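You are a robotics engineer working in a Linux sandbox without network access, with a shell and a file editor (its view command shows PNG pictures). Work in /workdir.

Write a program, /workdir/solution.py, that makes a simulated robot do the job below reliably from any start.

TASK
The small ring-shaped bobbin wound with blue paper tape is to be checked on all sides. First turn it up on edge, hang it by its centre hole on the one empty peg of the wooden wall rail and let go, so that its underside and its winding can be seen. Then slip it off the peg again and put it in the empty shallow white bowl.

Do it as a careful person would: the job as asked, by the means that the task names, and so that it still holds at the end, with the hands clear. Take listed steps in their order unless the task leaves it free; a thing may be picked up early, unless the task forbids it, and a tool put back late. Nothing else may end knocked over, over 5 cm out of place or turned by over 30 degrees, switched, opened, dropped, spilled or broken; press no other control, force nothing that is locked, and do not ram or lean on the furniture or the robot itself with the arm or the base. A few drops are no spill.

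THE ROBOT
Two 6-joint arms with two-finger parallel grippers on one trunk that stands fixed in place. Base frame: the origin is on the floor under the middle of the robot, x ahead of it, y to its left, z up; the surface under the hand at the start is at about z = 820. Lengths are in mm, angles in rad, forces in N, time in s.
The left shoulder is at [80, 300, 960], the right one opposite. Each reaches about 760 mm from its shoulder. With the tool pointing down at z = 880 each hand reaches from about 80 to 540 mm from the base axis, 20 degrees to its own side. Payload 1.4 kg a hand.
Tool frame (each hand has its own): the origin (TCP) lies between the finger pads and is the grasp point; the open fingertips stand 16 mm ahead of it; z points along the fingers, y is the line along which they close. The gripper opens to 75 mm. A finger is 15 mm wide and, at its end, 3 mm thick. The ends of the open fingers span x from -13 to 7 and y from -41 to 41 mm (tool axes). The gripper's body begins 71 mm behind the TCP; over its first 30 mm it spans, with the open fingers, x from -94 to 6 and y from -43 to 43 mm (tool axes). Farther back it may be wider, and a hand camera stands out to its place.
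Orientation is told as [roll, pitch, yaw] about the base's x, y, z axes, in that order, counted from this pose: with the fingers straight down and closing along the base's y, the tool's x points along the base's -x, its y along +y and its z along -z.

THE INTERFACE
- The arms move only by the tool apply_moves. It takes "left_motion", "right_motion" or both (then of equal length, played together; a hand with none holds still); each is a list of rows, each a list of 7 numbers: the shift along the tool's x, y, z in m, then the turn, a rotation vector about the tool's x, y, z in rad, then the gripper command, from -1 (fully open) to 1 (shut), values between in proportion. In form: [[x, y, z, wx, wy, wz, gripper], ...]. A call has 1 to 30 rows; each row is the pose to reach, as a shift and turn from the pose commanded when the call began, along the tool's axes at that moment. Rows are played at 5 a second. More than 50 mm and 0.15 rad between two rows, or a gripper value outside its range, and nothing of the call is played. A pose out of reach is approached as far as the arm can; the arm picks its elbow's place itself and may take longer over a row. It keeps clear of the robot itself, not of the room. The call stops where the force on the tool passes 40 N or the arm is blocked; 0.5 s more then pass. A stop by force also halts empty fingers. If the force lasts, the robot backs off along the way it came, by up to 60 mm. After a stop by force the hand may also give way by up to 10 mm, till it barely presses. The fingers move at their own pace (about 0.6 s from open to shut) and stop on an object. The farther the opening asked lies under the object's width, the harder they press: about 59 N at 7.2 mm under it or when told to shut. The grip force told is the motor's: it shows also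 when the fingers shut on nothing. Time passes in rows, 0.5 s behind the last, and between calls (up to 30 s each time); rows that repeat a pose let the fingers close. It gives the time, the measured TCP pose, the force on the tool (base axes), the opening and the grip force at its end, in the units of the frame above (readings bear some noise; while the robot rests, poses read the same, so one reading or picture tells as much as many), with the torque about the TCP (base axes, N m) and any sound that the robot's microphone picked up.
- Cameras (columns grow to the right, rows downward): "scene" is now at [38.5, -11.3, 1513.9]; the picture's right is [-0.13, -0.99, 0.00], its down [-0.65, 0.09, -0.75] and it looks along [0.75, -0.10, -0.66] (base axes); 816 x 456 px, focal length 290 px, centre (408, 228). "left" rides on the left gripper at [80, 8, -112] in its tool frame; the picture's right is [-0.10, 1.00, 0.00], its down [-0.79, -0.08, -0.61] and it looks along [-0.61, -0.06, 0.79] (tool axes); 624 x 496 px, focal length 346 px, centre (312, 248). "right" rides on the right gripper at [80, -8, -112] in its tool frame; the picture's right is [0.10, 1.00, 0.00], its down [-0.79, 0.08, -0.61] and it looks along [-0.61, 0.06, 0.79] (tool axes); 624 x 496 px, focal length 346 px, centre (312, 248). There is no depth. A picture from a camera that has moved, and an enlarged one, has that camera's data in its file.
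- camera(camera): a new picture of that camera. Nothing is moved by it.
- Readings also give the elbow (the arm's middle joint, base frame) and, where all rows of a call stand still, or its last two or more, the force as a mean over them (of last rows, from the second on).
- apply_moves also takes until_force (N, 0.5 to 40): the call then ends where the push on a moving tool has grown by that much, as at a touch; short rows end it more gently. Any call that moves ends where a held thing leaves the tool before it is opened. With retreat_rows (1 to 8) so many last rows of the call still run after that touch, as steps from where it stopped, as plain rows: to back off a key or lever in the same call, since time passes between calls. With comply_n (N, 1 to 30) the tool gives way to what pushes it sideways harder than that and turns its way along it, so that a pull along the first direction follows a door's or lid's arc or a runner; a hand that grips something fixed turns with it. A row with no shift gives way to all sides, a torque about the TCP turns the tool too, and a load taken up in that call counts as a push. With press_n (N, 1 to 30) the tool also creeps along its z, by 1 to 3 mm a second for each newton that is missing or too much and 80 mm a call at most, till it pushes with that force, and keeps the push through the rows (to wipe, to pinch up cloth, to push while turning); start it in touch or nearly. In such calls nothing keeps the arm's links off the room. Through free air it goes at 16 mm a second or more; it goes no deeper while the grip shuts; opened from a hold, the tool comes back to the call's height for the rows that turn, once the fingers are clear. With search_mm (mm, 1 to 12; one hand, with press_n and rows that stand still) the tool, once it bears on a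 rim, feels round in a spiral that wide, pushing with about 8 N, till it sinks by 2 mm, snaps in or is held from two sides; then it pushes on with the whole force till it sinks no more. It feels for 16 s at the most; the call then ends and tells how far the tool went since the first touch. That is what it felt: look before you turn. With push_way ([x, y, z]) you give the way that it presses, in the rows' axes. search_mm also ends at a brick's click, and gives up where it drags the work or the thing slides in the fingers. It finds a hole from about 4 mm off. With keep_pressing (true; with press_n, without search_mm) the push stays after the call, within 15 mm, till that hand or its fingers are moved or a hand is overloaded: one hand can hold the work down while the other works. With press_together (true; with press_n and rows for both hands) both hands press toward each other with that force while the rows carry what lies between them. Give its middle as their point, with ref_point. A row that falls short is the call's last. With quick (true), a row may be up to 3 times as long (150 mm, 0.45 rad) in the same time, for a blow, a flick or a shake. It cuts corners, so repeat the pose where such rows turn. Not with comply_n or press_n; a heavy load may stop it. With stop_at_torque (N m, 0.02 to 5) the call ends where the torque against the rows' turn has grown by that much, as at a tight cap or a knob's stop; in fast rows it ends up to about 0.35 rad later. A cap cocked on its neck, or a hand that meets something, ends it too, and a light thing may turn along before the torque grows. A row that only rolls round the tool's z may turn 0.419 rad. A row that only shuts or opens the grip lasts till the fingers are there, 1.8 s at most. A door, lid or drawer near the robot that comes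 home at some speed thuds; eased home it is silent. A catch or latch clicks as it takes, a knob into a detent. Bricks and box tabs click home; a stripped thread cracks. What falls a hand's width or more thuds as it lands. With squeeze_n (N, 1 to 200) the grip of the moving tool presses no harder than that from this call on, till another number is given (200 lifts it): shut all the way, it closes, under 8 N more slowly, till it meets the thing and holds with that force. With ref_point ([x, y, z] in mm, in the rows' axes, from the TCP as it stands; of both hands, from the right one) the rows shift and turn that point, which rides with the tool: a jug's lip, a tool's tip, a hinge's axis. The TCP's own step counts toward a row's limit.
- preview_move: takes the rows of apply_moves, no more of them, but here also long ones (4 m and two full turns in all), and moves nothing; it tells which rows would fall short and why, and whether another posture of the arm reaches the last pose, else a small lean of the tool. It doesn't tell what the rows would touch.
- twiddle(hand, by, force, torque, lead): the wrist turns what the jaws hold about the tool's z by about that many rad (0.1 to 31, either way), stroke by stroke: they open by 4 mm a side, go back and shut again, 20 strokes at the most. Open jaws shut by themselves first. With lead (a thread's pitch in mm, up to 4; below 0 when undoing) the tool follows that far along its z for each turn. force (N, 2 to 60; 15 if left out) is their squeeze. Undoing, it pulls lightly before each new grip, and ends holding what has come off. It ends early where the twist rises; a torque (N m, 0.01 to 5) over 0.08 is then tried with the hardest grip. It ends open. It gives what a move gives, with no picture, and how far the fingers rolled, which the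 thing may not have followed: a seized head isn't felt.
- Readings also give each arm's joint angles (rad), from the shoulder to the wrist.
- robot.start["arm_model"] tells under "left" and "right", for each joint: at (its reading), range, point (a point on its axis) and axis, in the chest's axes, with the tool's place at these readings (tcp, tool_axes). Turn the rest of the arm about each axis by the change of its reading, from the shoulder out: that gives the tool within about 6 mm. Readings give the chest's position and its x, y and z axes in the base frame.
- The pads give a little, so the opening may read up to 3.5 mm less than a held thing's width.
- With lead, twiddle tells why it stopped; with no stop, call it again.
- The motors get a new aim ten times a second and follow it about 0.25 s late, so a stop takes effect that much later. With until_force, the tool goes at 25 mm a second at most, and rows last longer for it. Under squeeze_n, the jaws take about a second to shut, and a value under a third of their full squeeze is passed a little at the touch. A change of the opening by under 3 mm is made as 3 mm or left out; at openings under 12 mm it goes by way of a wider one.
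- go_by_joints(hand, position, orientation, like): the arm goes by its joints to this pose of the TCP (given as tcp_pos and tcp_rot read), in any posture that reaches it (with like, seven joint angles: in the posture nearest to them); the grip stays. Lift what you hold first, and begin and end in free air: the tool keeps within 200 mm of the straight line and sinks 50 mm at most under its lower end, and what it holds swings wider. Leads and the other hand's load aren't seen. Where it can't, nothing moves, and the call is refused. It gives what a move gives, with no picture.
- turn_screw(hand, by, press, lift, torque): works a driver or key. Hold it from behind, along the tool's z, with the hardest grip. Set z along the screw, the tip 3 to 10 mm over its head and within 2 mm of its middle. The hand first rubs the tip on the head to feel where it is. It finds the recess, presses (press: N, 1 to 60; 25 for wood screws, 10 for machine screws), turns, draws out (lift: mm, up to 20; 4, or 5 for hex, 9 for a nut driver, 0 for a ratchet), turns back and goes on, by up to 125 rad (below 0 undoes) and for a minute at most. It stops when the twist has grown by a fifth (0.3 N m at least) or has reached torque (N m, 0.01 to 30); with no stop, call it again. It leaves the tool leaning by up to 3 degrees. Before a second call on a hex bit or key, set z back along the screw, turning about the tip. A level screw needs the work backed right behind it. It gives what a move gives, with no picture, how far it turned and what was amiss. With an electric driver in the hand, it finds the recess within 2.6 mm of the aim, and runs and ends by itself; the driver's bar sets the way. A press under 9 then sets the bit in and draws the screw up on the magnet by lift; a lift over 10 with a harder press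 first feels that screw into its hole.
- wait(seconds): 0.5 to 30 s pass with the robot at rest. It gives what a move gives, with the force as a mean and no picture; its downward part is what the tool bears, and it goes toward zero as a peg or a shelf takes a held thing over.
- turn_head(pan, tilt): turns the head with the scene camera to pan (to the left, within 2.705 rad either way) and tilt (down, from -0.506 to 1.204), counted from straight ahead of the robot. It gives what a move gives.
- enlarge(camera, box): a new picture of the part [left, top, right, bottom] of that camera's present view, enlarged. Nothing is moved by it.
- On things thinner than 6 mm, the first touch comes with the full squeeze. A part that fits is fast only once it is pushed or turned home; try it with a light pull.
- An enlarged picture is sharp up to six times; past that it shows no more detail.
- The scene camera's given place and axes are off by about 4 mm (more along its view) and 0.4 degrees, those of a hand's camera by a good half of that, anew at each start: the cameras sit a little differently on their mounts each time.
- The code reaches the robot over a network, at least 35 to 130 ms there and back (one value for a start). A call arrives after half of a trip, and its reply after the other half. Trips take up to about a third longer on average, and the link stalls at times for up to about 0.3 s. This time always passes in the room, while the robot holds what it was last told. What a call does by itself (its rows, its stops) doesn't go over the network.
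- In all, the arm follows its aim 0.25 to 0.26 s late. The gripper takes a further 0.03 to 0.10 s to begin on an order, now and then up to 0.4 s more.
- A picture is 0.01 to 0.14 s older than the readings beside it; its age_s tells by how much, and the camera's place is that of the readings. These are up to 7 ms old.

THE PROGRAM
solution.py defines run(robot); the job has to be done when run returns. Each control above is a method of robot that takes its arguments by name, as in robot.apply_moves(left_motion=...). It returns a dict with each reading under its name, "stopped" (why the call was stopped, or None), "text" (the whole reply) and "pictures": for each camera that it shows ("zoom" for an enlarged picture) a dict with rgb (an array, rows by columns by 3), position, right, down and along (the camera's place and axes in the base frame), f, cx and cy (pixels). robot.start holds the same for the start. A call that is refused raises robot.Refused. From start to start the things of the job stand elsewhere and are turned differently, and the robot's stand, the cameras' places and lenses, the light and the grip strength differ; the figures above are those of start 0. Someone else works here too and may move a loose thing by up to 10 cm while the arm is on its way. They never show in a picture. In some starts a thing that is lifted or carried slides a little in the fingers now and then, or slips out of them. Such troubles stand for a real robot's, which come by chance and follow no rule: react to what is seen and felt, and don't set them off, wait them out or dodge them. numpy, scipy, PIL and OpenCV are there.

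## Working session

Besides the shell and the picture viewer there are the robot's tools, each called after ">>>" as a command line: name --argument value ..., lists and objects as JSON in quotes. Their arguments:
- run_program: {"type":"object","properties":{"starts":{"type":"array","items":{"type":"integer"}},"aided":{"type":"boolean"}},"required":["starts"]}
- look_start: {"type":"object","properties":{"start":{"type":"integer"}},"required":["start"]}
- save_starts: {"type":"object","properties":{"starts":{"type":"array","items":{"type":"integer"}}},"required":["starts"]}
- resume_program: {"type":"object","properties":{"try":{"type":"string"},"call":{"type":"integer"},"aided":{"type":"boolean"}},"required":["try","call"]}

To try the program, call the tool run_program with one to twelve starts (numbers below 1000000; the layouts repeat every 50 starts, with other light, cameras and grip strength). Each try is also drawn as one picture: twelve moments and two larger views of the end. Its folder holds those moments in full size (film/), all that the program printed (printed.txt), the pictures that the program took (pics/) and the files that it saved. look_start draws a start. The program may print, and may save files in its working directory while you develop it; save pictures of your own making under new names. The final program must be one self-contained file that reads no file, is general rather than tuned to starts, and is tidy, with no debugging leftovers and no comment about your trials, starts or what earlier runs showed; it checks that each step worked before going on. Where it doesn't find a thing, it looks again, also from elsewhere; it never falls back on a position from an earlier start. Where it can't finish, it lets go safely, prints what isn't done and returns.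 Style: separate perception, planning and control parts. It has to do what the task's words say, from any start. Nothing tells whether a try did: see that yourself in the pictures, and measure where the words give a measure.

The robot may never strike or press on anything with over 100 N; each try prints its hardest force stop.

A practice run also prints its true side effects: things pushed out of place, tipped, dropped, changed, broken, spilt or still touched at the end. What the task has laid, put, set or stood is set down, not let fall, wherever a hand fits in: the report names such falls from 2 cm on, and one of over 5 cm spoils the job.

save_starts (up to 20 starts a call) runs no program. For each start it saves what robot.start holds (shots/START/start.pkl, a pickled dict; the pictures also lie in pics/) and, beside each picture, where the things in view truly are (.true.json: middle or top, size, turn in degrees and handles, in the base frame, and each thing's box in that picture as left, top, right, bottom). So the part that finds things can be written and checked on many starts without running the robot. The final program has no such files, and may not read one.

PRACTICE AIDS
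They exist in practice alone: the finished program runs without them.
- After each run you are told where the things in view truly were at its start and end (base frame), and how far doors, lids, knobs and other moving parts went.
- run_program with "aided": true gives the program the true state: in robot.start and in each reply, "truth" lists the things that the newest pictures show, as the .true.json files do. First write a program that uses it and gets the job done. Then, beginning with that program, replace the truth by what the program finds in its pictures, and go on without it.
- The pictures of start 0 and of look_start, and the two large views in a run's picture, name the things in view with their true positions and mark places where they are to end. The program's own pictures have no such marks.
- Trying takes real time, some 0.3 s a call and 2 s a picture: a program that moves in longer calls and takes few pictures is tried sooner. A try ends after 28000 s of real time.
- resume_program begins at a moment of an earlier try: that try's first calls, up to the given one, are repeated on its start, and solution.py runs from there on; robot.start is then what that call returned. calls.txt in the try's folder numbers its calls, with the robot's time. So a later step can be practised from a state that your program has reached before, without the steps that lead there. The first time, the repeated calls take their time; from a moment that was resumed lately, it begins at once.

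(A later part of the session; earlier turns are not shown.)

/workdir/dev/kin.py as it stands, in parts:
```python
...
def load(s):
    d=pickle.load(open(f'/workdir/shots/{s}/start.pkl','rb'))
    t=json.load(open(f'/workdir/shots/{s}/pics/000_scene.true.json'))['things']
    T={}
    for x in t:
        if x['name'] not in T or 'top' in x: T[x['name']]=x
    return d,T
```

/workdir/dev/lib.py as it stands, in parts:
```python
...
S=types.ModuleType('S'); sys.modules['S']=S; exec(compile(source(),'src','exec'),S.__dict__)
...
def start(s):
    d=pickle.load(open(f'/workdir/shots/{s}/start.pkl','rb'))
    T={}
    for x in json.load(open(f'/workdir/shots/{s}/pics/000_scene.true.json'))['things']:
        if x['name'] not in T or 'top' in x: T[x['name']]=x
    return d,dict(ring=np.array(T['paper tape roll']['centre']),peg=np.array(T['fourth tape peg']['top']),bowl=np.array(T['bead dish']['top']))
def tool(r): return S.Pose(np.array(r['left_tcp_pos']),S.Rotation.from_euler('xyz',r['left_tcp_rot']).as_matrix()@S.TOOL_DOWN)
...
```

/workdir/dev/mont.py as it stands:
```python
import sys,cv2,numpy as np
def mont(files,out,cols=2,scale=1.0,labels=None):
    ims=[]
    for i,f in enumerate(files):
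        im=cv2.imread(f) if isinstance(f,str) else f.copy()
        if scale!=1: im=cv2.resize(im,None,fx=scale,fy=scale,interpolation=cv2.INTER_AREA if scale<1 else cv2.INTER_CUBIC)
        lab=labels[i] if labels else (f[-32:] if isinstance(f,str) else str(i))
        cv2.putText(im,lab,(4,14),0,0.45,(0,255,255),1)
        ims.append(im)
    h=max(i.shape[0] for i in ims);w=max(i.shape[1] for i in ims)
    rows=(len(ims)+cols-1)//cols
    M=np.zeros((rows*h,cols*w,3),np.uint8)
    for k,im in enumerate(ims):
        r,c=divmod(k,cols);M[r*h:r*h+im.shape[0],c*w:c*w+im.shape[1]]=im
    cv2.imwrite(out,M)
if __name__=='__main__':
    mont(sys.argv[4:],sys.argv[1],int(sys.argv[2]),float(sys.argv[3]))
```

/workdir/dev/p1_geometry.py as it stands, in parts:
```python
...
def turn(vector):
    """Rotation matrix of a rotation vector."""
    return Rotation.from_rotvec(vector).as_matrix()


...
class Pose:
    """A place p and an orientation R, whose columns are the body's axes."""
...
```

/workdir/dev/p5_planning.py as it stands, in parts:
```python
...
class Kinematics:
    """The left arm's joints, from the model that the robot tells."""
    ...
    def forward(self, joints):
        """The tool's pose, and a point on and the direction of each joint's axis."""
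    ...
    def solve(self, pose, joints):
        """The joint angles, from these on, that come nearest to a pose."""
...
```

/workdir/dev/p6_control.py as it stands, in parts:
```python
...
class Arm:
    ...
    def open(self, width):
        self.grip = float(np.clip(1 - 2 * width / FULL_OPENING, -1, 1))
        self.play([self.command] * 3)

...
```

```bash
cd /workdir; tail -32 runs/009_start0/dev.txt | cut -c1-170; echo ======; cat runs/009_start1/dev.txt | cut -c1-170 | grep -v '^rail'
```

```text
[23] 434,51,852/1 dish 509,-128,842/0 held [-0.6  0.  13.7] 21.875470871675773 0.9431671942874054 42.3
[26] 607,298,1071/82 dish 509,-128,842/0 held [-1.5 -0.  14.9] 21.43879039614941 0.9689796625873243 42.3
rail [-7.2 -3.  19.6] [ 1.2 -0.3 -0.2] 0.8841999066344864 183
at peg [-128.2    2.6  -42.7]
[29] 634,297,1119/90 dish 509,-128,842/0 held [-1.4 -0.  14.8] 21.507827723547653 0.9648971279016274 42.3
rail [-3.2 -2.  -0.2] [-0.1  0.2  0.2] 0.8646663755527053 152
at peg [-100.5    2.     5.2]
[33] 631,295,1118/89 dish 509,-128,842/0 held [-1.5 -0.  14.9] 21.52399616372226 0.9635435696023145 42.3
rail [ 0.3 -2.2 -0.3] [-0.  -0.1 -0.2] 0.8579772653037151 154
at peg [-103.8    0.6    4.4]
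[35] 662,295,1116/89 dish 509,-128,842/0 held [-1.5 -0.  15. ] 21.543430072571166 0.9650216340102346 42.3
rail [-0.5  0.2  0.6] [-0.1  0.2  0.2] 0.8896667317503338 148
at peg [-72.1  -0.2   2.1]
[37] 690,295,1114/89 dish 509,-128,842/0 held [-1.6 -0.1 15.2] 21.549034041360134 0.9016711393542193 42.3
rail [-0.9 -0.5  0.7] [-0.1  0.6  0.1] 0.8281951269971062 140
at peg [-43.6  -0.6  -0. ]
[39] 689,295,1104/89 dish 509,-128,842/0 held [-1.7 -0.1 15.3] 21.56269604607541 0.9134375943632456 42.3
rail [0.3 0.4 0. ] [0.  0.1 0.1] 0.8175223729484721 150
at peg [-44.7  -0.4  -9.9]
[45] 689,295,1103/90 dish 509,-128,842/0 rail [1.2 0.4 0.6] [ 0.1 -0.7 -0.3] 0.8987826440938357 197
hanging [-47.1   0.5 -12.3] [ 1. -0.  0.] 0.9513824687097024
Setback: the arm did not get to its place.
Setback: the arm did not get to its place.
[56] 689,295,1103/90 dish 509,-128,842/0 rail [-0.4 -0.1 -0.3] [ 0. -0. -0.] 0.8942411141050808 191
hanging [-47.2   0.5 -12.2] [ 1. -0.  0.] 0.9498800502544477
Setback: the arm did not get to its place.
Setback: the arm did not get to its place.
[67] 689,295,1103/90 dish 509,-128,842/0 rail [ 0.   0.9 -0.1] [-0.1  0.   0.2] 0.9076517536363732 193
hanging [-47.2   0.5 -12.3] [ 1. -0.  0.] 0.9463291486607731
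Setback: the arm did not get to its place.
Setback: the arm did not get to its place.
Not done
======
head peg [ 796.3  347.3 1115.3]
head bobbin [437.3 164.8 827.5] [0. 0. 1.] bowl [540.5 -29.6 863.6]
[13] 443,164,827/0 dish 546,-31,842/0 [15] 443,164,827/0 dish 546,-31,842/0 lying [ 3.9 -0.7  0.3] 0.9731208717482788
[17] 443,164,827/0 dish 546,-31,842/0 lying [ 0.7 -0.  -0.6] 0.967180394369879
[21] 443,164,827/0 dish 546,-31,842/0 lying [ 0.2 -0.9  0.2] 0.9492245863934309
pick off [-0.1 -1.2 -0. ] 22.0
[23] 444,165,828/0 dish 546,-31,842/0 held [ 3.2 -0.1 16.1] 21.87981287557806 0.9261784003499333 41.6
[25] 443,165,855/0 dish 546,-31,842/0 held [ 3.3 -0.1 15.9] 21.994735609941806 0.9124001624595574 41.6
[28] 696,343,1089/90 dish 546,-31,842/0 held [ 5.  -0.1 21.3] 12.780039113726437 0.9246372606820146 41.3
at peg [-138.6   -2.3  -25.3]
[30] 731,347,1120/89 dish 546,-31,842/0 held [ 4.8 -0.1 21.7] 12.585060901038734 0.9288625241784121 41.3
at peg [-103.3    1.9    5.9]
[32] 761,344,1117/89 dish 546,-31,842/0 held [ 4.8 -0.2 21.8] 12.64968964947249 0.9257877039421649 41.3
at peg [-72.5  -1.5   3.3]
[34] 789,346,1112/85 dish 546,-31,842/0 held [ 5.3 -0.2 22.2] 16.11807298499357 0.8630293032805876 41.3
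at peg [-43.7   0.6  -1.1]
[36] 788,345,1105/85 dish 546,-31,842/0 held [ 5.3 -0.1 22.2] 16.250851989326563 0.8759292922476763 41.3
at peg [-44.5   0.2  -8.7]
[42] 790,345,1103/90 dish 546,-31,842/0 rail [ 0.7  1.5 -1.9] [0.  0.1 0.2] 0.9008011512882121 188
hanging [-45.9  -0.3 -11.9] [ 1. -0.  0.] 0.9345830636614767
[46] 790,345,1103/90 dish 546,-31,842/0 rail [-1.5  1.2  2.6] [0.2 0.4 0.2] 0.8427113479321444 151
hanging [-45.4  -0.4 -12.1] [ 1. -0.  0.] 0.9001198770495378
[48] 790,345,1103/90 dish 546,-31,842/0 rail [ 1.  -2.  -1.9] [-0.1 -0.7 -0.6] 0.8150286425931214 159
hanging [-46.1  -0.4 -11.9] [ 1. -0. -0.] 0.8944683102216789
[50] 790,345,1103/90 dish 546,-31,842/0 rail [ 0.2 -0.3  0. ] [-0.  -0.2  0.1] 0.8138163669470472 161
hanging [-46.1  -0.3 -11.6] [ 1. -0. -0.] 0.8982535281231468
[52] 790,343,1104/90 dish 546,-31,842/0 held [ 0.9 -0.1 14.1] 30.458242826035477 0.9114709188983011 42.2
[56] 788,344,1117/91 dish 546,-31,842/0 held [ 0.7 -0.1 14.6] 30.060490377183967 0.895826655447132 42.2
at peg [-46.1  -1.    5.1]
[58] 789,345,1111/91 dish 546,-31,842/0 held [ 0.9 -0.1 14.3] 30.301393561048947 0.8980348103498832 42.2
at peg [-46.  -0.  -1.]
[61] 762,344,1116/91 dish 546,-31,842/0 held [ 0.8 -0.1 14.2] 30.222370024867107 0.977335654007051 42.2
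at peg [-71.7  -1.1   2.9]
[63] 717,346,1124/90 dish 546,-31,842/0 held [ 0.9 -0.  14.1] 30.15080203627418 0.983112828324177 42.2
head bowl [540.5 -29.6 863.7]
[69] 530,-26,906/2 dish 546,-31,842/0 held [ 1.4 -0.1 13.5] 30.502818087215932 0.9282931104475187 42.2
bowl [ 6.2 -0.4  0.6] [-1.1  0.7  0.1] 0.8269598621288348 140
[71] 544,-32,881/1 dish 546,-31,842/0 held [ 1.4  0.  13.3] 30.60876129002636 0.9451658234868778 42.2
bowl [1.7 1.6 0.3] [ 0.  -0.2  0. ] 0.8403613167153129 134
bowl off [-0.6 -1.8  0.7] 31.000000000000004
[75] 542,-27,835/1 dish 546,-31,842/0 Setback: the held bobbin was not seen.
head bowl [540.6 -29.7 863.5]
[83] 527,-23,895/1 dish 546,-31,842/0 held [ 3.8  0.  18.2] 30.487234272735485 0.949839454206448 41.6
bowl [6.4 0.4 1.4] [ 0.  -0.1  0.1] 0.8470452367095141 135
[87] 544,-31,879/4 dish 546,-31,842/0 held [ 4.8  0.  20.8] 26.363576075199987 0.9456999804685284 41.6
bowl [2.3 2.2 0.8] [-0.2 -0.1  0. ] 0.8273296428020278 137
bowl off [-0.8 -1.1 -1.6] 31.000000000000004
[90] 546,-29,838/4 dish 546,-31,842/0 Setback: the held bobbin was not seen.
   STOP 92 stopped in row 11 (left hand): the held thing left the tool; the commanded pose is now the measured one
Setback: the move was stopped: stopped in row 11 (left hand): the held thing left the tool; the commanded pose is now the measured one.
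head bobbin [450.  146.  827.5] [0. 0. 1.] bowl [540.6 -29.7 863.5]
[104] 456,145,827/0 dish 546,-31,842/0 lying [4.9 0.3 0.7] 0.9741634593221904
[106] 456,145,827/0 dish 546,-31,842/0 lying [ 1.2  1.5 -0.7] 0.9664432207368236
[108] 456,145,827/0 dish 546,-31,842/0 lying [ 0.2 -0.4 -0.5] 0.9432416392365106
pick off [ 0.3 -0.5 -0.4] 22.0
[110] 456,146,828/0 dish 546,-31,842/0 held [-1.  -0.1 13.2] 21.81216062772339 0.9510605923612371 41.9
[112] 455,147,854/1 dish 546,-31,842/0 held [-0.9 -0.1 13.1] 21.907007829522055 0.9379590876046572 41.9
head bowl [540.6 -29.7 863.5]
[119] 537,-32,911/9 dish 546,-31,842/0 held [-1.  -0.2 13.2] 22.159350796867685 0.9173731120763159 41.9
bowl [8.6 2.2 1.3] [-0.2 -0.4  0.1] 0.8413456941866067 146
[123] 545,-30,878/8 dish 546,-31,842/0 held [-1.  -0.1 13.3] 22.137983534847137 0.9366385802968721 41.9
bowl [0.1 0.1 0.1] [ 0.4  0.1 -0. ] 0.7769148206177392 130
bowl off [ 0.2  0.1 -2.4] 31.000000000000004
[126] 545,-30,840/8 dish 546,-31,842/0 Setback: the held bobbin was not seen.
head bowl [540.6 -29.7 863.5]
[134] 542,-34,891/14 dish 546,-31,842/0 held [ 5.1  0.  21.2] 17.040158609424278 0.9270056141035246 41.6
bowl [ 8.  -0.4 -0.4] [-0.6 -0.5  0. ] 0.8496666544120669 142
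Setback: the arm did not get to its place.
   STOP 139 stopped in row 13 (left hand): the held thing left the tool; the commanded pose is now the measured one
Setback: the move was stopped: stopped in row 13 (left hand): the held thing left the tool; the commanded pose is now the measured one.
Not done
```

```bash
cd /workdir; cat > dev/lg.py <<'EOF'
import json,sys,numpy as np
np.set_printoptions(precision=1,suppress=True,linewidth=200)
a,b=int(sys.argv[2]),int(sys.argv[3])
for l in open(sys.argv[1]+'/log.jsonl'):
    e=json.loads(l)
    if a<=e['n']<=b:
        r=e['r']
        if 'left_tcp_pos' in r and e['name']!='turn_head':
            m=e['args'].get('left_motion',[[0]*7])
            print(e['n'],e['name'][:5],len(m),np.array(m[-1][:3])*1000,'t',r['clock'],r['left_tcp_pos'],r['left_tcp_rot'],'F',r['left_ft_force'],'w',r['left_grip_width'],r['left_grasp_force'],'q',np.round(np.delete(r['left_joint angles'],2),2).tolist(),e['stopped'] or '')
        else: print(e['n'],e['name'],e['args'].get('camera',''),[(t['centre'],t.get('tilt')) for t in e['truth'] if 'tape' in t['name']])
EOF
python3 dev/lg.py runs/009_start0 41 52; echo; python3 dev/lg.py runs/009_start1 23 28; python3 dev/lg.py runs/009_start1 71 93;  python3 dev/lg.py runs/009_start1 123 139; ls runs/009_start1/pics | grep left.png | tr '\n' ' '
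```

```text
41 apply 9 [-33.6  -1.1 -39.1] t 55.4 [616.6, 291.1, 1115.2] [3.119, -1.143, -3.107] F [4.8, -0.6, -1.5] w 64.3 0.1 q [0.03, 0.38, 2.07, -1.3, 1.61, -0.03] 
42 apply 3 [0. 0. 0.] t 56.6 [616.6, 291.1, 1115.2] [3.119, -1.143, -3.107] F [5.0, 0.3, -1.1] w 64.3 0.1 q [0.03, 0.38, 2.07, -1.3, 1.61, -0.03] 
43 apply 4 [ -2.4   1.2 -45.9] t 57.9 [573.2, 292.2, 1099.8] [3.11, -1.131, -3.098] F [4.2, -0.5, -1.1] w 64.3 0.0 q [0.03, 0.29, 2.29, -1.45, 1.61, -0.03] 
44 wait 1 [0 0 0] t 61.5 [573.1, 292.1, 1099.8] [3.11, -1.131, -3.098] F [4.4, 0.4, -1.0] w 64.3 0.1 q [0.03, 0.29, 2.29, -1.45, 1.61, -0.03] 
45 camera left [([689.0, 295.0, 1103.0], 90)]
46 apply 11 [48.7  1.  53.9] t 65.7 [635.4, 292.7, 1090.0] [3.098, -1.044, -3.084] F [-4.2, 0.6, 0.6] w 64.3 0.1 q [0.02, 0.57, 2.0, -1.53, 1.6, -0.04] 
47 apply 6 [ 9.9  0.2 -1.6] t 67.6 [640.4, 293.4, 1079.4] [3.095, -1.066, -3.087] F [-4.5, -1.2, 1.8] w 64.3 0.1 q [0.02, 0.6, 1.99, -1.52, 1.59, -0.04] 
48 apply 8 [-7.   3.  -2.7] t 69.8 [640.0, 294.5, 1075.7] [3.101, -1.082, -3.087] F [2.5, -0.1, -2.4] w 64.3 0.0 q [0.02, 0.59, 2.0, -1.51, 1.59, -0.03] 
49 apply 3 [0. 0. 0.] t 71.0 [639.9, 294.5, 1075.7] [3.101, -1.082, -3.087] F [2.8, -0.7, -1.6] w 64.3 0.1 q [0.02, 0.59, 2.0, -1.51, 1.59, -0.03] 
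50 apply 10 [  1.5  -5.1 -51.5] t 73.6 [595.2, 293.9, 1049.7] [3.087, -1.188, -3.075] F [2.9, -0.1, -2.9] w 64.3 0.1 q [0.02, 0.46, 2.24, -1.51, 1.6, -0.03] 
51 apply 3 [0. 0. 0.] t 74.8 [595.2, 293.8, 1049.7] [3.087, -1.188, -3.075] F [3.7, 0.2, -2.0] w 64.3 0.0 q [0.02, 0.46, 2.24, -1.51, 1.6, -0.03] 
52 apply 3 [ 0.5 -0.  -5.6] t 75.9 [590.7, 292.5, 1046.9] [3.086, -1.201, -3.075] F [3.6, 0.1, -0.8] w 64.3 0.1 q [0.03, 0.44, 2.26, -1.51, 1.6, -0.03] 

23 camera left [([444.0, 165.0, 828.0], 0)]
24 apply 6 [-12.9  -0.7 -29.4] t 25.2 [442.2, 166.6, 869.3] [-0.026, -0.389, -0.332] F [0.5, -0.2, -2.5] w 41.6 13.1 q [0.32, 0.39, 1.81, 0.55, 1.54, -0.01] 
25 camera left [([443.0, 165.0, 855.0], 0)]
26 apply 6 [-30.5  -1.7 -74.8] t 27.3 [442.0, 166.4, 949.8] [-0.026, -0.389, -0.332] F [0.7, 0.1, -2.3] w 41.3 12.6 q [0.32, 0.32, 1.58, 0.85, 1.54, -0.01] 
27 apply 26 [-201.5  249.8  -60.3] t 33.1 [677.9, 347.1, 1088.2] [-3.135, -1.321, 3.121] F [-5.6, -0.7, -1.1] w 41.3 13.0 q [-0.11, 0.53, 1.76, -0.97, 1.45, 0.03] 
28 camera left [([696.0, 343.0, 1089.0], 90)]
71 camera left [([544.0, -32.0, 881.0], 1)]
72 apply 9 [24.5  3.1 37.3] t 103.0 [545.0, -25.3, 846.6] [-0.021, -0.548, -0.642] F [0.0, 0.0, 1.3] w 42.2 12.1 q [0.58, 1.02, 0.88, 0.69, 1.52, -0.05] 
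73 apply 3 [7.4 2.9 0.3] t 104.2 [543.5, -23.0, 846.6] [-0.019, -0.536, -0.64] F [-1.2, -0.9, 0.7] w 42.2 12.9 q [0.58, 1.02, 0.87, 0.71, 1.52, -0.05] 
74 apply 3 [-2.4 -0.5 -0.9] t 105.4 [542.1, -21.7, 846.8] [-0.017, -0.524, -0.641] F [-7.5, 4.3, 0.2] w 42.2 12.8 q [0.58, 1.03, 0.86, 0.73, 1.52, -0.05] 
75 camera left [([542.0, -27.0, 835.0], 1)]
76 apply 7 [ -40.1   -2.6 -117.1] t 108.0 [522.6, -7.7, 955.2] [-0.012, -0.534, -0.641] F [6.9, -3.8, 1.2] w 42.2 12.8 q [0.58, 0.9, 0.68, 1.03, 1.52, -0.05] 
77 apply 19 [ 233.5  186.9 -183.5] t 112.5 [403.7, 319.8, 996.0] [-0.014, -0.625, -0.051] F [2.9, -1.1, 0.1] w 42.2 13.0 q [-0.09, -0.12, 1.95, 0.69, 1.48, -0.11] 
78 turn_head  [([407.0, 320.0, 986.0], 5)]
79 camera scene [([407.0, 320.0, 986.0], 5)]
80 enlarge scene [([407.0, 320.0, 986.0], 5)]
81 apply 20 [ -82.3 -331.2  128. ] t 118.8 [522.9, -17.9, 950.9] [-0.021, -0.534, -0.646] F [-6.4, 4.8, -2.3] w 41.6 10.6 q [0.59, 0.95, 0.6, 1.06, 1.52, -0.05] 
82 apply 3 [16.6  1.3 34.5] t 119.9 [525.2, -19.5, 912.0] [-0.023, -0.513, -0.646] F [1.4, -1.2, 1.2] w 41.6 10.8 q [0.59, 0.95, 0.74, 0.94, 1.52, -0.05] 
83 camera left [([527.0, -23.0, 895.0], 1)]
84 apply 5 [-4.6  9.5 22.4] t 122.3 [540.2, -25.6, 891.3] [-0.022, -0.527, -0.642] F [2.8, -2.2, 1.4] w 41.6 10.3 q [0.58, 1.03, 0.67, 0.91, 1.52, -0.05] 
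85 apply 3 [-13.6   0.8 -13.2] t 123.5 [543.9, -27.2, 899.1] [-0.021, -0.548, -0.642] F [11.7, -8.0, 1.5] w 41.6 10.4 q [0.58, 1.03, 0.65, 0.91, 1.52, -0.05] 
86 apply 3 [2.7 1.6 0. ] t 124.7 [542.9, -24.5, 899.4] [-0.014, -0.543, -0.647] F [1.6, -0.6, -0.3] w 41.6 10.2 q [0.58, 1.02, 0.67, 0.91, 1.52, -0.06] 
87 camera left [([544.0, -31.0, 879.0], 4)]
88 apply 8 [25.1  1.  39.9] t 127.7 [546.7, -24.5, 868.2] [-0.026, -0.557, -0.637] F [1.5, -1.2, 1.7] w 41.6 10.3 q [0.57, 1.01, 0.82, 0.76, 1.51, -0.05] 
89 apply 3 [ 7.2 -2.1  6.1] t 128.9 [543.4, -23.9, 857.8] [-0.021, -0.539, -0.64] F [1.4, -0.3, 1.5] w 41.6 10.7 q [0.58, 1.02, 0.84, 0.75, 1.52, -0.05] 
90 camera left [([546.0, -29.0, 838.0], 4)]
91 apply 6 [ -34.3   -2.8 -104.3] t 131.3 [522.4, -9.6, 946.7] [-0.021, -0.527, -0.64] F [-0.3, 0.4, -2.0] w 41.6 10.2 q [0.58, 0.91, 0.69, 1.02, 1.52, -0.05] 
92 apply 19 [ 236.1  185.9 -189.6] t 135.2 [446.6, 190.6, 973.9] [-0.005, -0.588, -0.293] F [-4.5, 0.6, -1.6] w 13.4 0.1 q [0.27, 0.13, 1.78, 0.65, 1.55, -0.02] stopped in row 11 (left hand): the held thing left the tool; the commanded pose is now the measured one
93 apply 3 [0. 0. 0.] t 136.8 [446.7, 190.9, 974.1] [-0.007, -0.588, -0.291] F [-0.9, 0.4, -0.6] w 64.3 0.1 q [0.27, 0.13, 1.78, 0.65, 1.55, -0.02] 
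123 camera left [([545.0, -30.0, 878.0], 8)]
124 apply 8 [16.8 -0.6 31.3] t 173.6 [543.4, -24.1, 854.0] [-0.016, -0.543, -0.641] F [1.2, -0.9, 0.7] w 41.9 12.6 q [0.58, 1.01, 0.86, 0.72, 1.52, -0.05] 
125 apply 3 [2.9 0.5 2.3] t 174.8 [542.8, -23.4, 850.5] [-0.017, -0.539, -0.639] F [-1.0, 0.6, 0.7] w 41.9 12.9 q [0.58, 1.01, 0.88, 0.71, 1.52, -0.05] 
126 camera left [([545.0, -30.0, 840.0], 8)]
127 apply 7 [ -35.7   -1.8 -106.5] t 177.4 [522.5, -9.8, 943.3] [-0.01, -0.534, -0.642] F [0.6, -0.3, -1.4] w 41.9 13.4 q [0.58, 0.89, 0.74, 0.98, 1.53, -0.05] 
128 apply 19 [ 236.5  186.1 -188.8] t 181.8 [399.4, 320.5, 991.5] [-0.01, -0.602, -0.051] F [3.7, -0.5, 0.6] w 41.9 11.3 q [-0.09, -0.12, 1.96, 0.7, 1.48, -0.12] 
129 turn_head  [([404.0, 320.0, 980.0], 14)]
130 camera scene [([404.0, 320.0, 980.0], 14)]
131 enlarge scene [([404.0, 320.0, 980.0], 14)]
132 apply 20 [ -97.4 -330.2  117.2] t 188.3 [522.9, -16.7, 958.4] [-0.012, -0.557, -0.649] F [-5.5, 4.0, -1.9] w 41.6 10.3 q [0.59, 0.9, 0.66, 1.02, 1.53, -0.05] 
133 apply 4 [ 6.6  1.1 45.9] t 189.8 [539.6, -29.4, 914.6] [-0.015, -0.55, -0.651] F [9.8, -7.2, 1.5] w 41.6 10.5 q [0.59, 1.03, 0.6, 0.97, 1.52, -0.05] 
134 camera left [([542.0, -34.0, 891.0], 14)]
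135 apply 4 [-1.5  6.3  8.6] t 192.1 [544.0, -28.7, 899.5] [-0.019, -0.555, -0.649] F [6.0, -3.7, 0.7] w 41.6 10.8 q [0.58, 1.03, 0.66, 0.9, 1.52, -0.05] 
136 apply 3 [ 8.6  3.  -2.1] t 193.3 [539.9, -21.9, 896.5] [-0.018, -0.525, -0.637] F [-2.4, 1.8, -1.8] w 41.6 10.2 q [0.58, 1.02, 0.67, 0.92, 1.52, -0.05] 
137 apply 3 [ 0.5 -4.7  4.9] t 194.5 [540.1, -24.1, 890.1] [-0.019, -0.527, -0.641] F [6.1, -2.5, 0.8] w 41.6 10.5 q [0.58, 1.02, 0.7, 0.89, 1.52, -0.05] 
138 apply 5 [ -8.9  -2.6 -62.6] t 196.1 [521.2, -12.0, 945.9] [-0.019, -0.522, -0.642] F [3.6, -3.2, 0.3] w 41.6 10.4 q [0.58, 0.92, 0.67, 1.03, 1.52, -0.05] 
139 apply 19 [ 231.2  190.2 -191.7] t 199.8 [429.8, 240.8, 984.6] [-0.007, -0.614, -0.199] F [-1.7, -0.6, -0.7] w 19.2 0.0 q [0.15, 0.0, 1.88, 0.65, 1.53, -0.04] stopped in row 13 (left hand): the held thing left the tool; the commanded pose is now the measured one
000_left.png 014_left.png 016_left.png 018_left.png 023_left.png 026_left.png 028_left.png 032_left.png 034_left.png 037_left.png 039_left.png 042_left.png 050_left.png 055_left.png 057_left.png 060_left.png 062_left.png 067_left.png 069_left.png 073_left.png 075_left.png 083_left.png 085_left.png 090_left.png 100_left.png 104_left.png 108_left.png 123_left.png 125_left.png 128_left.png 130_left.png 133_left.png 140_left.png 145_left.png 148_left.png 157_left.png 
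```

```bash
cd /workdir/dev; P=../runs/009_start1/pics; python3 mont.py ../view/a.png 3 0.8 $P/028_left.png $P/032_left.png $P/085_left.png $P/090_left.png $P/104_left.png $P/108_left.png
cat > t_lag.py <<'EOF'
from lib import *
def moves(run,s):
    d,_=start(s%50); K=S.Kinematics(d)
    out=[]; cmd=None; prev=None
    for l in open(run+'/log.jsonl'):
        e=json.loads(l); r=e['r']
        if 'left_tcp_pos' not in r: continue
        rd=tool(r); q0=np.array(r['left_joint angles'])[K.real]
        if cmd is None: cmd=rd
        if e['name']=='apply_moves':
            row=np.array(e['args']['left_motion'][-1]); cmd=cmd@S.Pose(row[:3]*1000,S.turn(row[3:6]))
            if e['stopped']: cmd=rd
            q=K.solve(rd,q0); qc=K.solve(cmd,q0)
            if prev is not None: out.append((e['n'],len(e['args']['left_motion']),q-prev,qc-q,q))
        prev=K.solve(rd,q0)
    return out
if __name__=='__main__':
    np.set_printoptions(formatter={'float':lambda x:'%5.0f'%x})
    for n,k,dq,lag,q in moves(sys.argv[1],int(sys.argv[2])):
        if np.abs(dq).max()>.001: print('%3d %2d'%(n,k),dq*1000,lag*1000)
EOF
python3 t_lag.py ../runs/009_start1 1
```

```text
 10  5 [    1   -37  -202   244     2     1] [   -1   -14    -7     4    -2    -1]
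 11 10 [  351  -134   188  -437    -7     4] [    1   -13     4    -6     2    -5]
 12  3 [   -2    22   107  -134     1    -0] [   -6    13     7    -9    -1    -5]
 14  3 [   -1     1     1     2    -0    -1] [   -5    11     6   -11    -1    -4]
 16  4 [  -14    72    97  -170   -22     0] [   -9    11     2    -0    -9    -3]
 18  6 [   -8    52    47   -95    -7     1] [   -6     9     9    -7   -11    -5]
 19  3 [    5    -3     9    -7    -5    -0] [   -1   -12     7    -7    -8    -6]
 20  3 [   -3     0    -4     0     2    -3] [    0   -13    -5    -8     3    -4]
 22  6 [    1    -3    -5    -6     1    -3] [   -1   -10    -0    -2     3    -1]
 24  6 [   -0   -43   -60   110    -0    -0] [   -0   -17    -6     3     3    -1]
 26  6 [    1   -73  -230   302     0     1] [   -1   -17    -8     4     2    -2]
 27 26 [ -436   209   184 -1827   -92    39] [   -7    11    -8   -15    -3     9]
 29  9 [    4    69  -274   232   -13   -54] [    0    10    -9     6    -2    -7]
 31  7 [   10   125  -196    69     5    -5] [    1    12   -13     9     7    -7]
 33  6 [    4   131  -217    88    13    -2] [    2    11    -5     1     9    -5]
 35  3 [    1     2    29   -33     2     6] [    2     8    13   -16     7     5]
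 37  3 [    1    -0     0     1     3     4] [    1     8    13   -18     3     1]
 38  9 [  -13  -188   335  -148   -10    -1] [   -2   -22    14   -11    -0     3]
 40  4 [    1    -2   275  -438    -4    10] [   -5    15    11    -6    -4     8]
 43 11 [    7   262  -387   -17    14    13] [    3    19   -14    -0    10     3]
 44  3 [    3     8   -12     0    10    -7] [   -0    14   -11    -1     1    -4]
 45  3 [   -6   -11     6    -2   -12     3] [   -2   -16     8    -1    -1     2]
 47  7 [    7   150  -297   152     7   -12] [    3    10    -5     4    10    -1]
 49  3 [    2     7    -7    -6    -5     9] [    2    13    -4   -11    -2     3]
 51  6 [    1     6    -7    -3    -2    -0] [    1     8     3    -9    -0     3]
 53  3 [   -3   -19     7    23     4     1] [   -1   -20     6    -1     9     2]
 54  3 [    3    -8    -2    -4     7    -1] [   -3   -16    -4   -12     0     3]
 55  3 [   -1     5    -9    -4    -7     2] [   -2    12     4    -8    -4     1]
 57  3 [   -2     4     9    -6     3     0] [   -1     8     7   -10     8    -1]
 59  6 [   -3  -120   220   -99    -9    -1] [   -3   -21    10   -14    -2     2]
 60  3 [   -2    -6     8    -9     2     0] [   -3   -19     6   -10     8     5]
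 62  9 [   -9  -188   309  -111     2     4] [   -3   -23    13    -6     6     3]
 67 30 [  705   123  -821  2290    84   -59] [    2    11    -9     7    -5     7]
 68  3 [   -0    80   -23   -56    -5     3] [    1    12    -7    -9    -3     6]
 70  6 [  -14    81   -50   -43   -14     6] [   -4     4    13   -19   -11     4]
 72  9 [   -5   -16   216  -208   -11    -6] [   -4     8    -4     4    -8    -2]
 73  3 [   -1     1    -5    17     3     0] [   -4    12    -1    13     8    -2]
 74  3 [    0     5   -14    21     2    -1] [   -3    10     0    -2     5    -1]
 76  7 [   -1  -132  -184   305     4    -0] [   -3   -12    -3    -0     1    -1]
 77 19 [ -667 -1019  1280  -347   -52   -60] [   -6   -12    12    -1    -8    -3]
 81 20 [  681  1066 -1350   369    47    67] [    1     6     8    -8    -7    -5]
 82  3 [   -0     4   143  -126    -1    -1] [    1     9    -1    -5    -6    -7]
 84  5 [   -6    85   -73   -26    -1    -1] [   -6     6    -6     1    -4    -7]
 85  3 [   -1    -1   -22     2    -1    -1] [   -6   -16    -0    -4    -2    -7]
 86  3 [   -1   -11    17    -2     4    -6] [   -4    -7   -12     3     6    -1]
 88  8 [   -7   -12   152  -153   -11     3] [   -4    11     9    -8    -3    -2]
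 89  3 [    4     8    19   -10     6     0] [   -0     7    12    -9     4    -4]
 91  6 [   -1  -113  -148   273     0    -1] [   -0   -23     4    -6     4    -4]
 92 19 [ -308  -777  1084  -371    34    34] [    0     0     0     0     0     0]
 93  3 [   -2     0    -1     1    -2     0] [    2    -0     1    -1     2    -0]
 94  8 [ -364  -256   209    32   -77  -100] [   -0    -7    -2    12    -6    -1]
101 11 [  453   496  -477   205    41    64] [    7    10    -6     6    -2     7]
102  3 [    3    18   113  -143     1    -0] [    7    10     5    -7     7     8]
103  3 [    0     1    -2     3     0     0] [    7     9     7    -9     7     8]
105  4 [   -7    62   101  -159     1     2] [    2     9     8    -8     9     8]
107  7 [   -1    46    64  -111     5    -3] [    0    11     4    -3     5    -3]
109  6 [   -0     4     2    -6     2    -1] [    1     7     2     3     3    -2]
111  6 [   -0   -40   -59   108     0    -0] [    1   -14    -6     4     3    -1]
116  6 [   -0   -73  -238   316     0    -0] [    1   -12   -14     6     3    -1]
117 11 [  241   539  -852   148    -5    12] [    4     0    11    -6    -1    -7]
118  4 [   -4    65     4   -74    -1    -8] [    2     7    19   -14     0    -2]
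120  7 [   -9    11   110  -113    -2     1] [    0    14    -4    -4     3     9]
121  3 [   -1     4     4    -3     6     8] [   -1    17   -14     7     5     5]
122  3 [   -1    16   -42    24    -3    -4] [   -1     5     3    -4    -2    -3]
124  8 [    2    -7   152  -153     3    -3] [    3     8     1    -5     8    -3]
125  3 [   -1     2    10    -7    -0     1] [    4    11    -5     1    10    -3]
127  7 [    2  -130  -130   265     7    -1] [    2    -8   -31    20     4    -2]
128 19 [ -671 -1004  1215  -275   -48   -64] [    1    -9     4     9    -3    -2]
132 20 [  680  1019 -1297   318    46    66] [    4    23   -26    14    -5    -4]
133  4 [    1   128   -64   -56    -3    -1] [    3   -10    33   -17    -4    -5]
135  4 [   -7    -2    66   -69    -7    -4] [   -1   -13    11   -11    -2     0]
136  3 [   -4    -4    10    24     6     6] [    1   -13     8    -4     7     4]
137  3 [    3     2    22   -26    -2    -1] [    3   -15     6    -4    -4     4]
138  5 [    1  -108   -24   137     0    -0] [    2   -29    21    -8    -4     4]
139 19 [ -437  -915  1207  -385    11     8] [    0     0     0     0     0     0]
```

View /workdir/view/a.png

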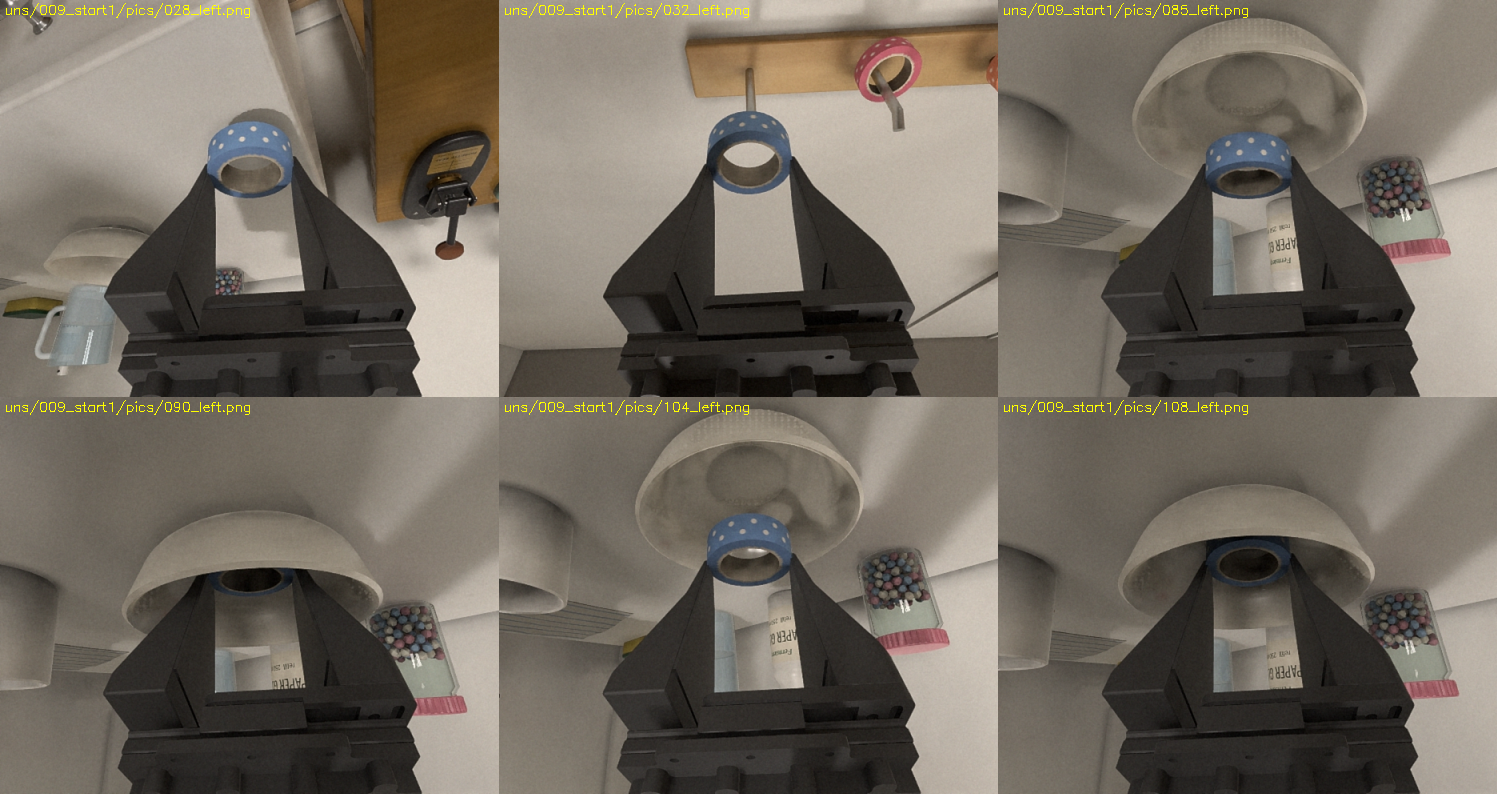

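```bash
cd /workdir; python3 - <<'EOF'
import json
for run,ns in (('009_start1',(67,76,81,117,127,132,133)),('009_start0',(46,47))):
  for l in open(f'runs/{run}/log.jsonl'):
    e=json.loads(l)
    if e['n'] in ns: print(e['n'],repr(e['text'][:200]),e['r']['left_joint angles'])
import pickle
d=pickle.load(open('shots/0/start.pkl','rb')); print(d['arm_model']['left']['range'])
EOF
cd dev; for s in 2 4 5 6; do python3 - <<EOF
from t_lag import *
M=moves('../runs/009_start$s',$s)
dq=np.array([m[2] for m in M])*1000; lag=np.array([m[3] for m in M])*1000; k=np.array([m[1] for m in M])
np.set_printoptions(formatter={'float':lambda x:'%5.1f'%x})
P=np.array([np.median(lag[(dq[:,j]>5)&(k<15),j]) for j in range(6)]); N=np.array([np.median(lag[(dq[:,j]<-5)&(k<15),j]) for j in range(6)])
sd=np.array([np.std(lag[(dq[:,j]>5)&(k<15),j]) for j in range(6)])
print($s,'f',(P-N)/2,'b',(P+N)/2,'sd',sd,'min elbow %.2f'%min(m[4][2] for m in M),len(M))
EOF
done
```

```text
67 'clock: 96.1\nleft_tcp_pos: [516.1, -13.1, 948.5]\nleft_tcp_rot: [0.01, -0.527, -0.665]\nleft_ft_force: [-6.0, 4.5, -2.6]\nleft_moment: [0.04, -0.06, -0.03]\nleft_grip_width: 42.2\nleft_grasp_force: 12.3\nlef' [0.599, 0.878, 0.0, 0.735, 1.002, 1.548, -0.056]
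76 'clock: 108.0\nleft_tcp_pos: [522.6, -7.7, 955.2]\nleft_tcp_rot: [-0.012, -0.534, -0.641]\nleft_ft_force: [6.9, -3.8, 1.2]\nleft_moment: [-0.03, 0.02, 0.01]\nleft_grip_width: 42.2\nleft_grasp_force: 12.8\nlef' [0.578, 0.895, 0.0, 0.679, 1.035, 1.525, -0.054]
81 'clock: 118.8\nleft_tcp_pos: [522.9, -17.9, 950.9]\nleft_tcp_rot: [-0.021, -0.534, -0.646]\nleft_ft_force: [-6.4, 4.8, -2.3]\nleft_moment: [0.01, -0.03, 0.06]\nleft_grip_width: 41.6\nleft_grasp_force: 10.6\nl' [0.59, 0.946, 0.0, 0.599, 1.065, 1.522, -0.047]
117 'clock: 164.2\nleft_tcp_pos: [521.2, -18.9, 951.7]\nleft_tcp_rot: [-0.023, -0.539, -0.647]\nleft_ft_force: [-7.3, 5.9, -3.4]\nleft_moment: [-0.04, -0.05, 0.01]\nleft_grip_width: 41.9\nleft_grasp_force: 12.4\n' [0.593, 0.925, 0.0, 0.637, 1.042, 1.518, -0.047]
127 'clock: 177.4\nleft_tcp_pos: [522.5, -9.8, 943.3]\nleft_tcp_rot: [-0.01, -0.534, -0.642]\nleft_ft_force: [0.6, -0.3, -1.4]\nleft_moment: [-0.03, -0.01, 0.0]\nleft_grip_width: 41.9\nleft_grasp_force: 13.4\nlef' [0.581, 0.887, 0.0, 0.744, 0.981, 1.529, -0.052]
132 'clock: 188.3\nleft_tcp_pos: [522.9, -16.7, 958.4]\nleft_tcp_rot: [-0.012, -0.557, -0.649]\nleft_ft_force: [-5.5, 4.0, -1.9]\nleft_moment: [0.0, -0.03, 0.05]\nleft_grip_width: 41.6\nleft_grasp_force: 10.3\nle' [0.592, 0.902, 0.0, 0.66, 1.025, 1.527, -0.049]
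133 'clock: 189.8\nleft_tcp_pos: [539.6, -29.4, 914.6]\nleft_tcp_rot: [-0.015, -0.55, -0.651]\nleft_ft_force: [9.8, -7.2, 1.5]\nleft_moment: [0.09, 0.13, 0.09]\nleft_grip_width: 41.6\nleft_grasp_force: 10.5\nleft' [0.592, 1.028, 0.0, 0.6, 0.967, 1.524, -0.051]
46 'clock: 65.7\nleft_tcp_pos: [635.4, 292.7, 1090.0]\nleft_tcp_rot: [3.098, -1.044, -3.084]\nleft_ft_force: [-4.2, 0.6, 0.6]\nleft_moment: [-0.03, -0.05, 0.04]\nleft_grip_width: 64.3\nleft_grasp_force: 0.1\nlef' [0.023, 0.574, 0.0, 2.0, -1.531, 1.597, -0.04]
47 'clock: 67.6\nleft_tcp_pos: [640.4, 293.4, 1079.4]\nleft_tcp_rot: [3.095, -1.066, -3.087]\nleft_ft_force: [-4.5, -1.2, 1.8]\nleft_moment: [-0.02, -0.04, 0.09]\nleft_grip_width: 64.3\nleft_grasp_force: 0.1\nle' [0.019, 0.597, 0.0, 1.988, -1.518, 1.588, -0.035]
[[-2.58309, 3.01942], [-1.53589, 2.05949], [0.0, 0.0], [0.03491, 3.05433], [-1.53589, 1.53589], [0.03491, 3.10669], [-2.05949, 2.05949]]
2 f [  2.9  12.6   8.5   8.4   3.8   4.2] b [ -0.6  -4.1   0.7  -1.9  -1.3   0.7] sd [  1.2   3.2   3.3   4.9   2.0   2.3] min elbow 0.67 50
4 f [  3.5  12.2   8.6   6.0   3.5   3.0] b [  0.7   1.4  -6.8   2.3   1.7   0.1] sd [  1.2   2.2   6.2   5.2   2.6   1.0] min elbow 0.69 41
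5 f [  4.3  12.3   7.5   5.8   3.1   2.6] b [  0.0  -1.6  -2.7  -0.8  -0.0  -0.7] sd [  1.2   1.7   2.9   4.9   3.2   1.4] min elbow 1.30 39
6 f [  3.7  12.2   9.9   7.5   3.3   5.0] b [ -0.9  -1.0  -3.0  -0.3  -0.6   0.9] sd [  0.8   2.2   3.5   4.2   2.6   1.9] min elbow 1.10 38
```

```bash
cd /workdir/dev; cat reach.py t_plan.py; python3 - <<'EOF'
from lib import *
d,_=start(1); K=S.Kinematics(d); print(K.span,K.points,K.home)
for e in (0.1,.2,.3,.4,.5,.6,.7,.8,.9,1.0):
    q=K.home.copy(); q[2]=e; _,p,_=K.forward(q); print(e,round(K.span-np.linalg.norm(p[3]-p[1]),1))
EOF
grep -n -i "short\|reach" ../runs/009_start1/calls.txt | head; head -c 600 ../runs/009_start1/calls.txt; grep -rn -i "short" ../runs/004_start0/printed.txt ../runs/003_start0/printed.txt | cut -c1-300 | head
```

```text
from kin import *
np.set_printoptions(precision=2,suppress=True,linewidth=200)
d,T=load(0);A=Arm(d['arm_model']['left'],np.array(d['chest position']))
print(A.rng.T)
def rng(p,yawf,ps):
    ok=[t for t in ps if A.ik(p,ori(yawf,np.radians(t)))[1]<1]
    return (min(ok),max(ok)) if ok else None
for s in [0,1,6,8,9,13,20,28,33,36,37]:
    d,T=load(s)
    b=np.array(T['paper tape roll']['centre']);w=np.array(T['bead dish']['top']);g=np.array(T['fourth tape peg']['top'])
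    az=lambda p:np.arctan2(p[1]-300,p[0]-60)
    ps=range(-40,65,5)
    print(s,'ring',b[:2],rng(b+[0,0,8],az(b),ps),rng(b+[0,0,100],az(b),ps),'bowl',w[:2],rng(w+[0,0,14],az(w),ps),rng(w+[0,0,90],az(w),ps),'peg',g[:2],rng(g+[10,0,0],0,range(40,150,5)),rng(g+[-90,0,0],0,range(40,150,5)))
from lib import *
import time
class R:
    def __init__(s,d): s.start=d
for s in range(40):
    d,T=start(s);arm=S.Arm(R(d));t=time.time()
    bowl=S.upright(T['bowl']+[0,0,35]);b=S.upright(T['ring']);peg=S.upright(T['peg']+[35,0,-4])
    ax=S.plan_pick(arm,b,bowl);p=S.pitch_of(ax)
    yaw=np.arctan2(-ax[0,1],ax[1,1])-arm.kinematics.bearing(b.p)
    pb=S.pitch_of(S.plan_at_bowl(arm,bowl,S.EASY_PITCH))
    print(s,'pick',round(p/S.DEG),'swing',round(yaw/S.DEG),'clr',round(S.bowl_clearance(S.pinch(b,ax),bowl)),'peg',round(S.pitch_of(S.plan_at_peg(arm,peg,p))/S.DEG),'bowl',round(pb/S.DEG),round(time.time()-t,1),end=' | ' if s%2==0 else '\n')
516.2253954691439 [[  59.9  300.   918.9]
 [  79.9  300.1  959.8]
 [ 198.3  300.6 1195.7]
 [ 440.7  301.6 1125.8]
 [ 480.3  301.8 1051.9]
 [ 440.9  301.9 1016.6]] [-0.    0.47  1.63  1.05  1.58 -0.01]
0.1 1.3
0.2 0.1
0.3 0.2
0.4 1.6
0.5 4.4
0.6 8.3
0.7 13.6
0.8 20.1
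0.9 27.8
1.0 36.8
1 1.3 s turn_head
2 1.4 s camera
3 2.2 s enlarge
4 4.2 s turn_head
5 4.3 s camera
6 4.5 s enlarge
7 6.0 s turn_head
8 6.0 s camera
9 6.2 s enlarge
10 8.1 s apply_moves
11 10.7 s apply_moves
12 11.9 s apply_moves
13 11.9 s camera
14 13.3 s apply_moves
15 13.4 s camera
16 15.1 s apply_moves
17 15.1 s camera
18 17.2 s apply_moves
19 18.4 s apply_moves
20 19.5 s apply_moves
21 19.6 s camera
22 23.1 s apply_moves
23 23.1 s camera
24 25.2 s apply_moves
25 25.2 s camera
26 27.3 s apply_moves
27 33.1 s apply_moves
28 33.2 s camera
29 36.8 s apply_moves
30 36.9 s camera
31 40.0 s apply_moves
32 40.0 s ../runs/004_start0/printed.txt:49:0.10966038703918457 {'stopped': None, 'text': 'left hand would fall short: row 2 (row 2: joint 4 at its end (1 is at the shoulder); short by 390.0 mm and 0.0 rad; no clear posture reaches the last pose from here)', 'left hand would fall short': 'row 2 (row 2: joint 
```

```bash
cd /workdir/dev; cat > t_lag2.py <<'EOF'
from t_lag import *
runs=[('../runs/009_start%d'%s,s) for s in (1,2,4,5,6)]+[('../runs/008_start3',3)]
D=[(S.Kinematics(start(s)[0]),moves(r,s)) for r,s in runs]
F0=np.array([3.6,12.4,8.6,7,3.6,3.8])*1e-3
def ev(gb,gf,thr=.004,old=False):
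    E=[]
    for K,M in D:
        b=np.zeros(6);f=F0.copy();L={1:F0.copy(),-1:-F0}
        for n,k,dq,lag,q in M:
            if not np.any(np.abs(lag)>1e-6): b[:]=0; continue
            s=np.sign(dq)*(np.abs(dq)>thr)
            pred=b+s*f if not old else np.where(s>0,L[1],L[-1])
            e=np.where(s!=0,lag-pred,0)
            if k<12: E.append(np.linalg.norm(K.forward(q+e)[0].p-K.forward(q)[0].p))
            b+=gb*e
            if k<12: f=np.clip(f+gf*s*e,.5*F0,2*F0)
            for w in (1,-1): L[w]=np.where(s==w,lag,L[w])
    E=np.array(E); return np.round([np.median(E),np.percentile(E,90),E.max()],1)
print('old',ev(0,0,old=True))
for gb in (0,.2,.4,.6,.85):
    print(gb,[ev(gb,gf) for gf in (0,.1,.2)])
EOF
python3 t_lag2.py
```

```text
old [ 1.7  5.7 19.7]
0 [array([ 1.8,  4.8, 13.5]), array([ 1.8,  4.5, 13.9]), array([ 1.8,  4.8, 12.6])]
0.2 [array([ 1.5,  3.9, 14.3]), array([ 1.5,  4. , 14.7]), array([ 1.5,  3.9, 13.5])]
0.4 [array([ 1.6,  4.3, 15.4]), array([ 1.6,  4.1, 15.4]), array([ 1.6,  4.3, 14.4])]
0.6 [array([ 1.6,  5. , 15.9]), array([ 1.7,  4.9, 15.7]), array([ 1.7,  4.9, 14.9])]
0.85 [array([ 1.7,  5.7, 16.4]), array([ 1.8,  5.2, 16. ]), array([ 1.8,  5.5, 15.7])]
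```

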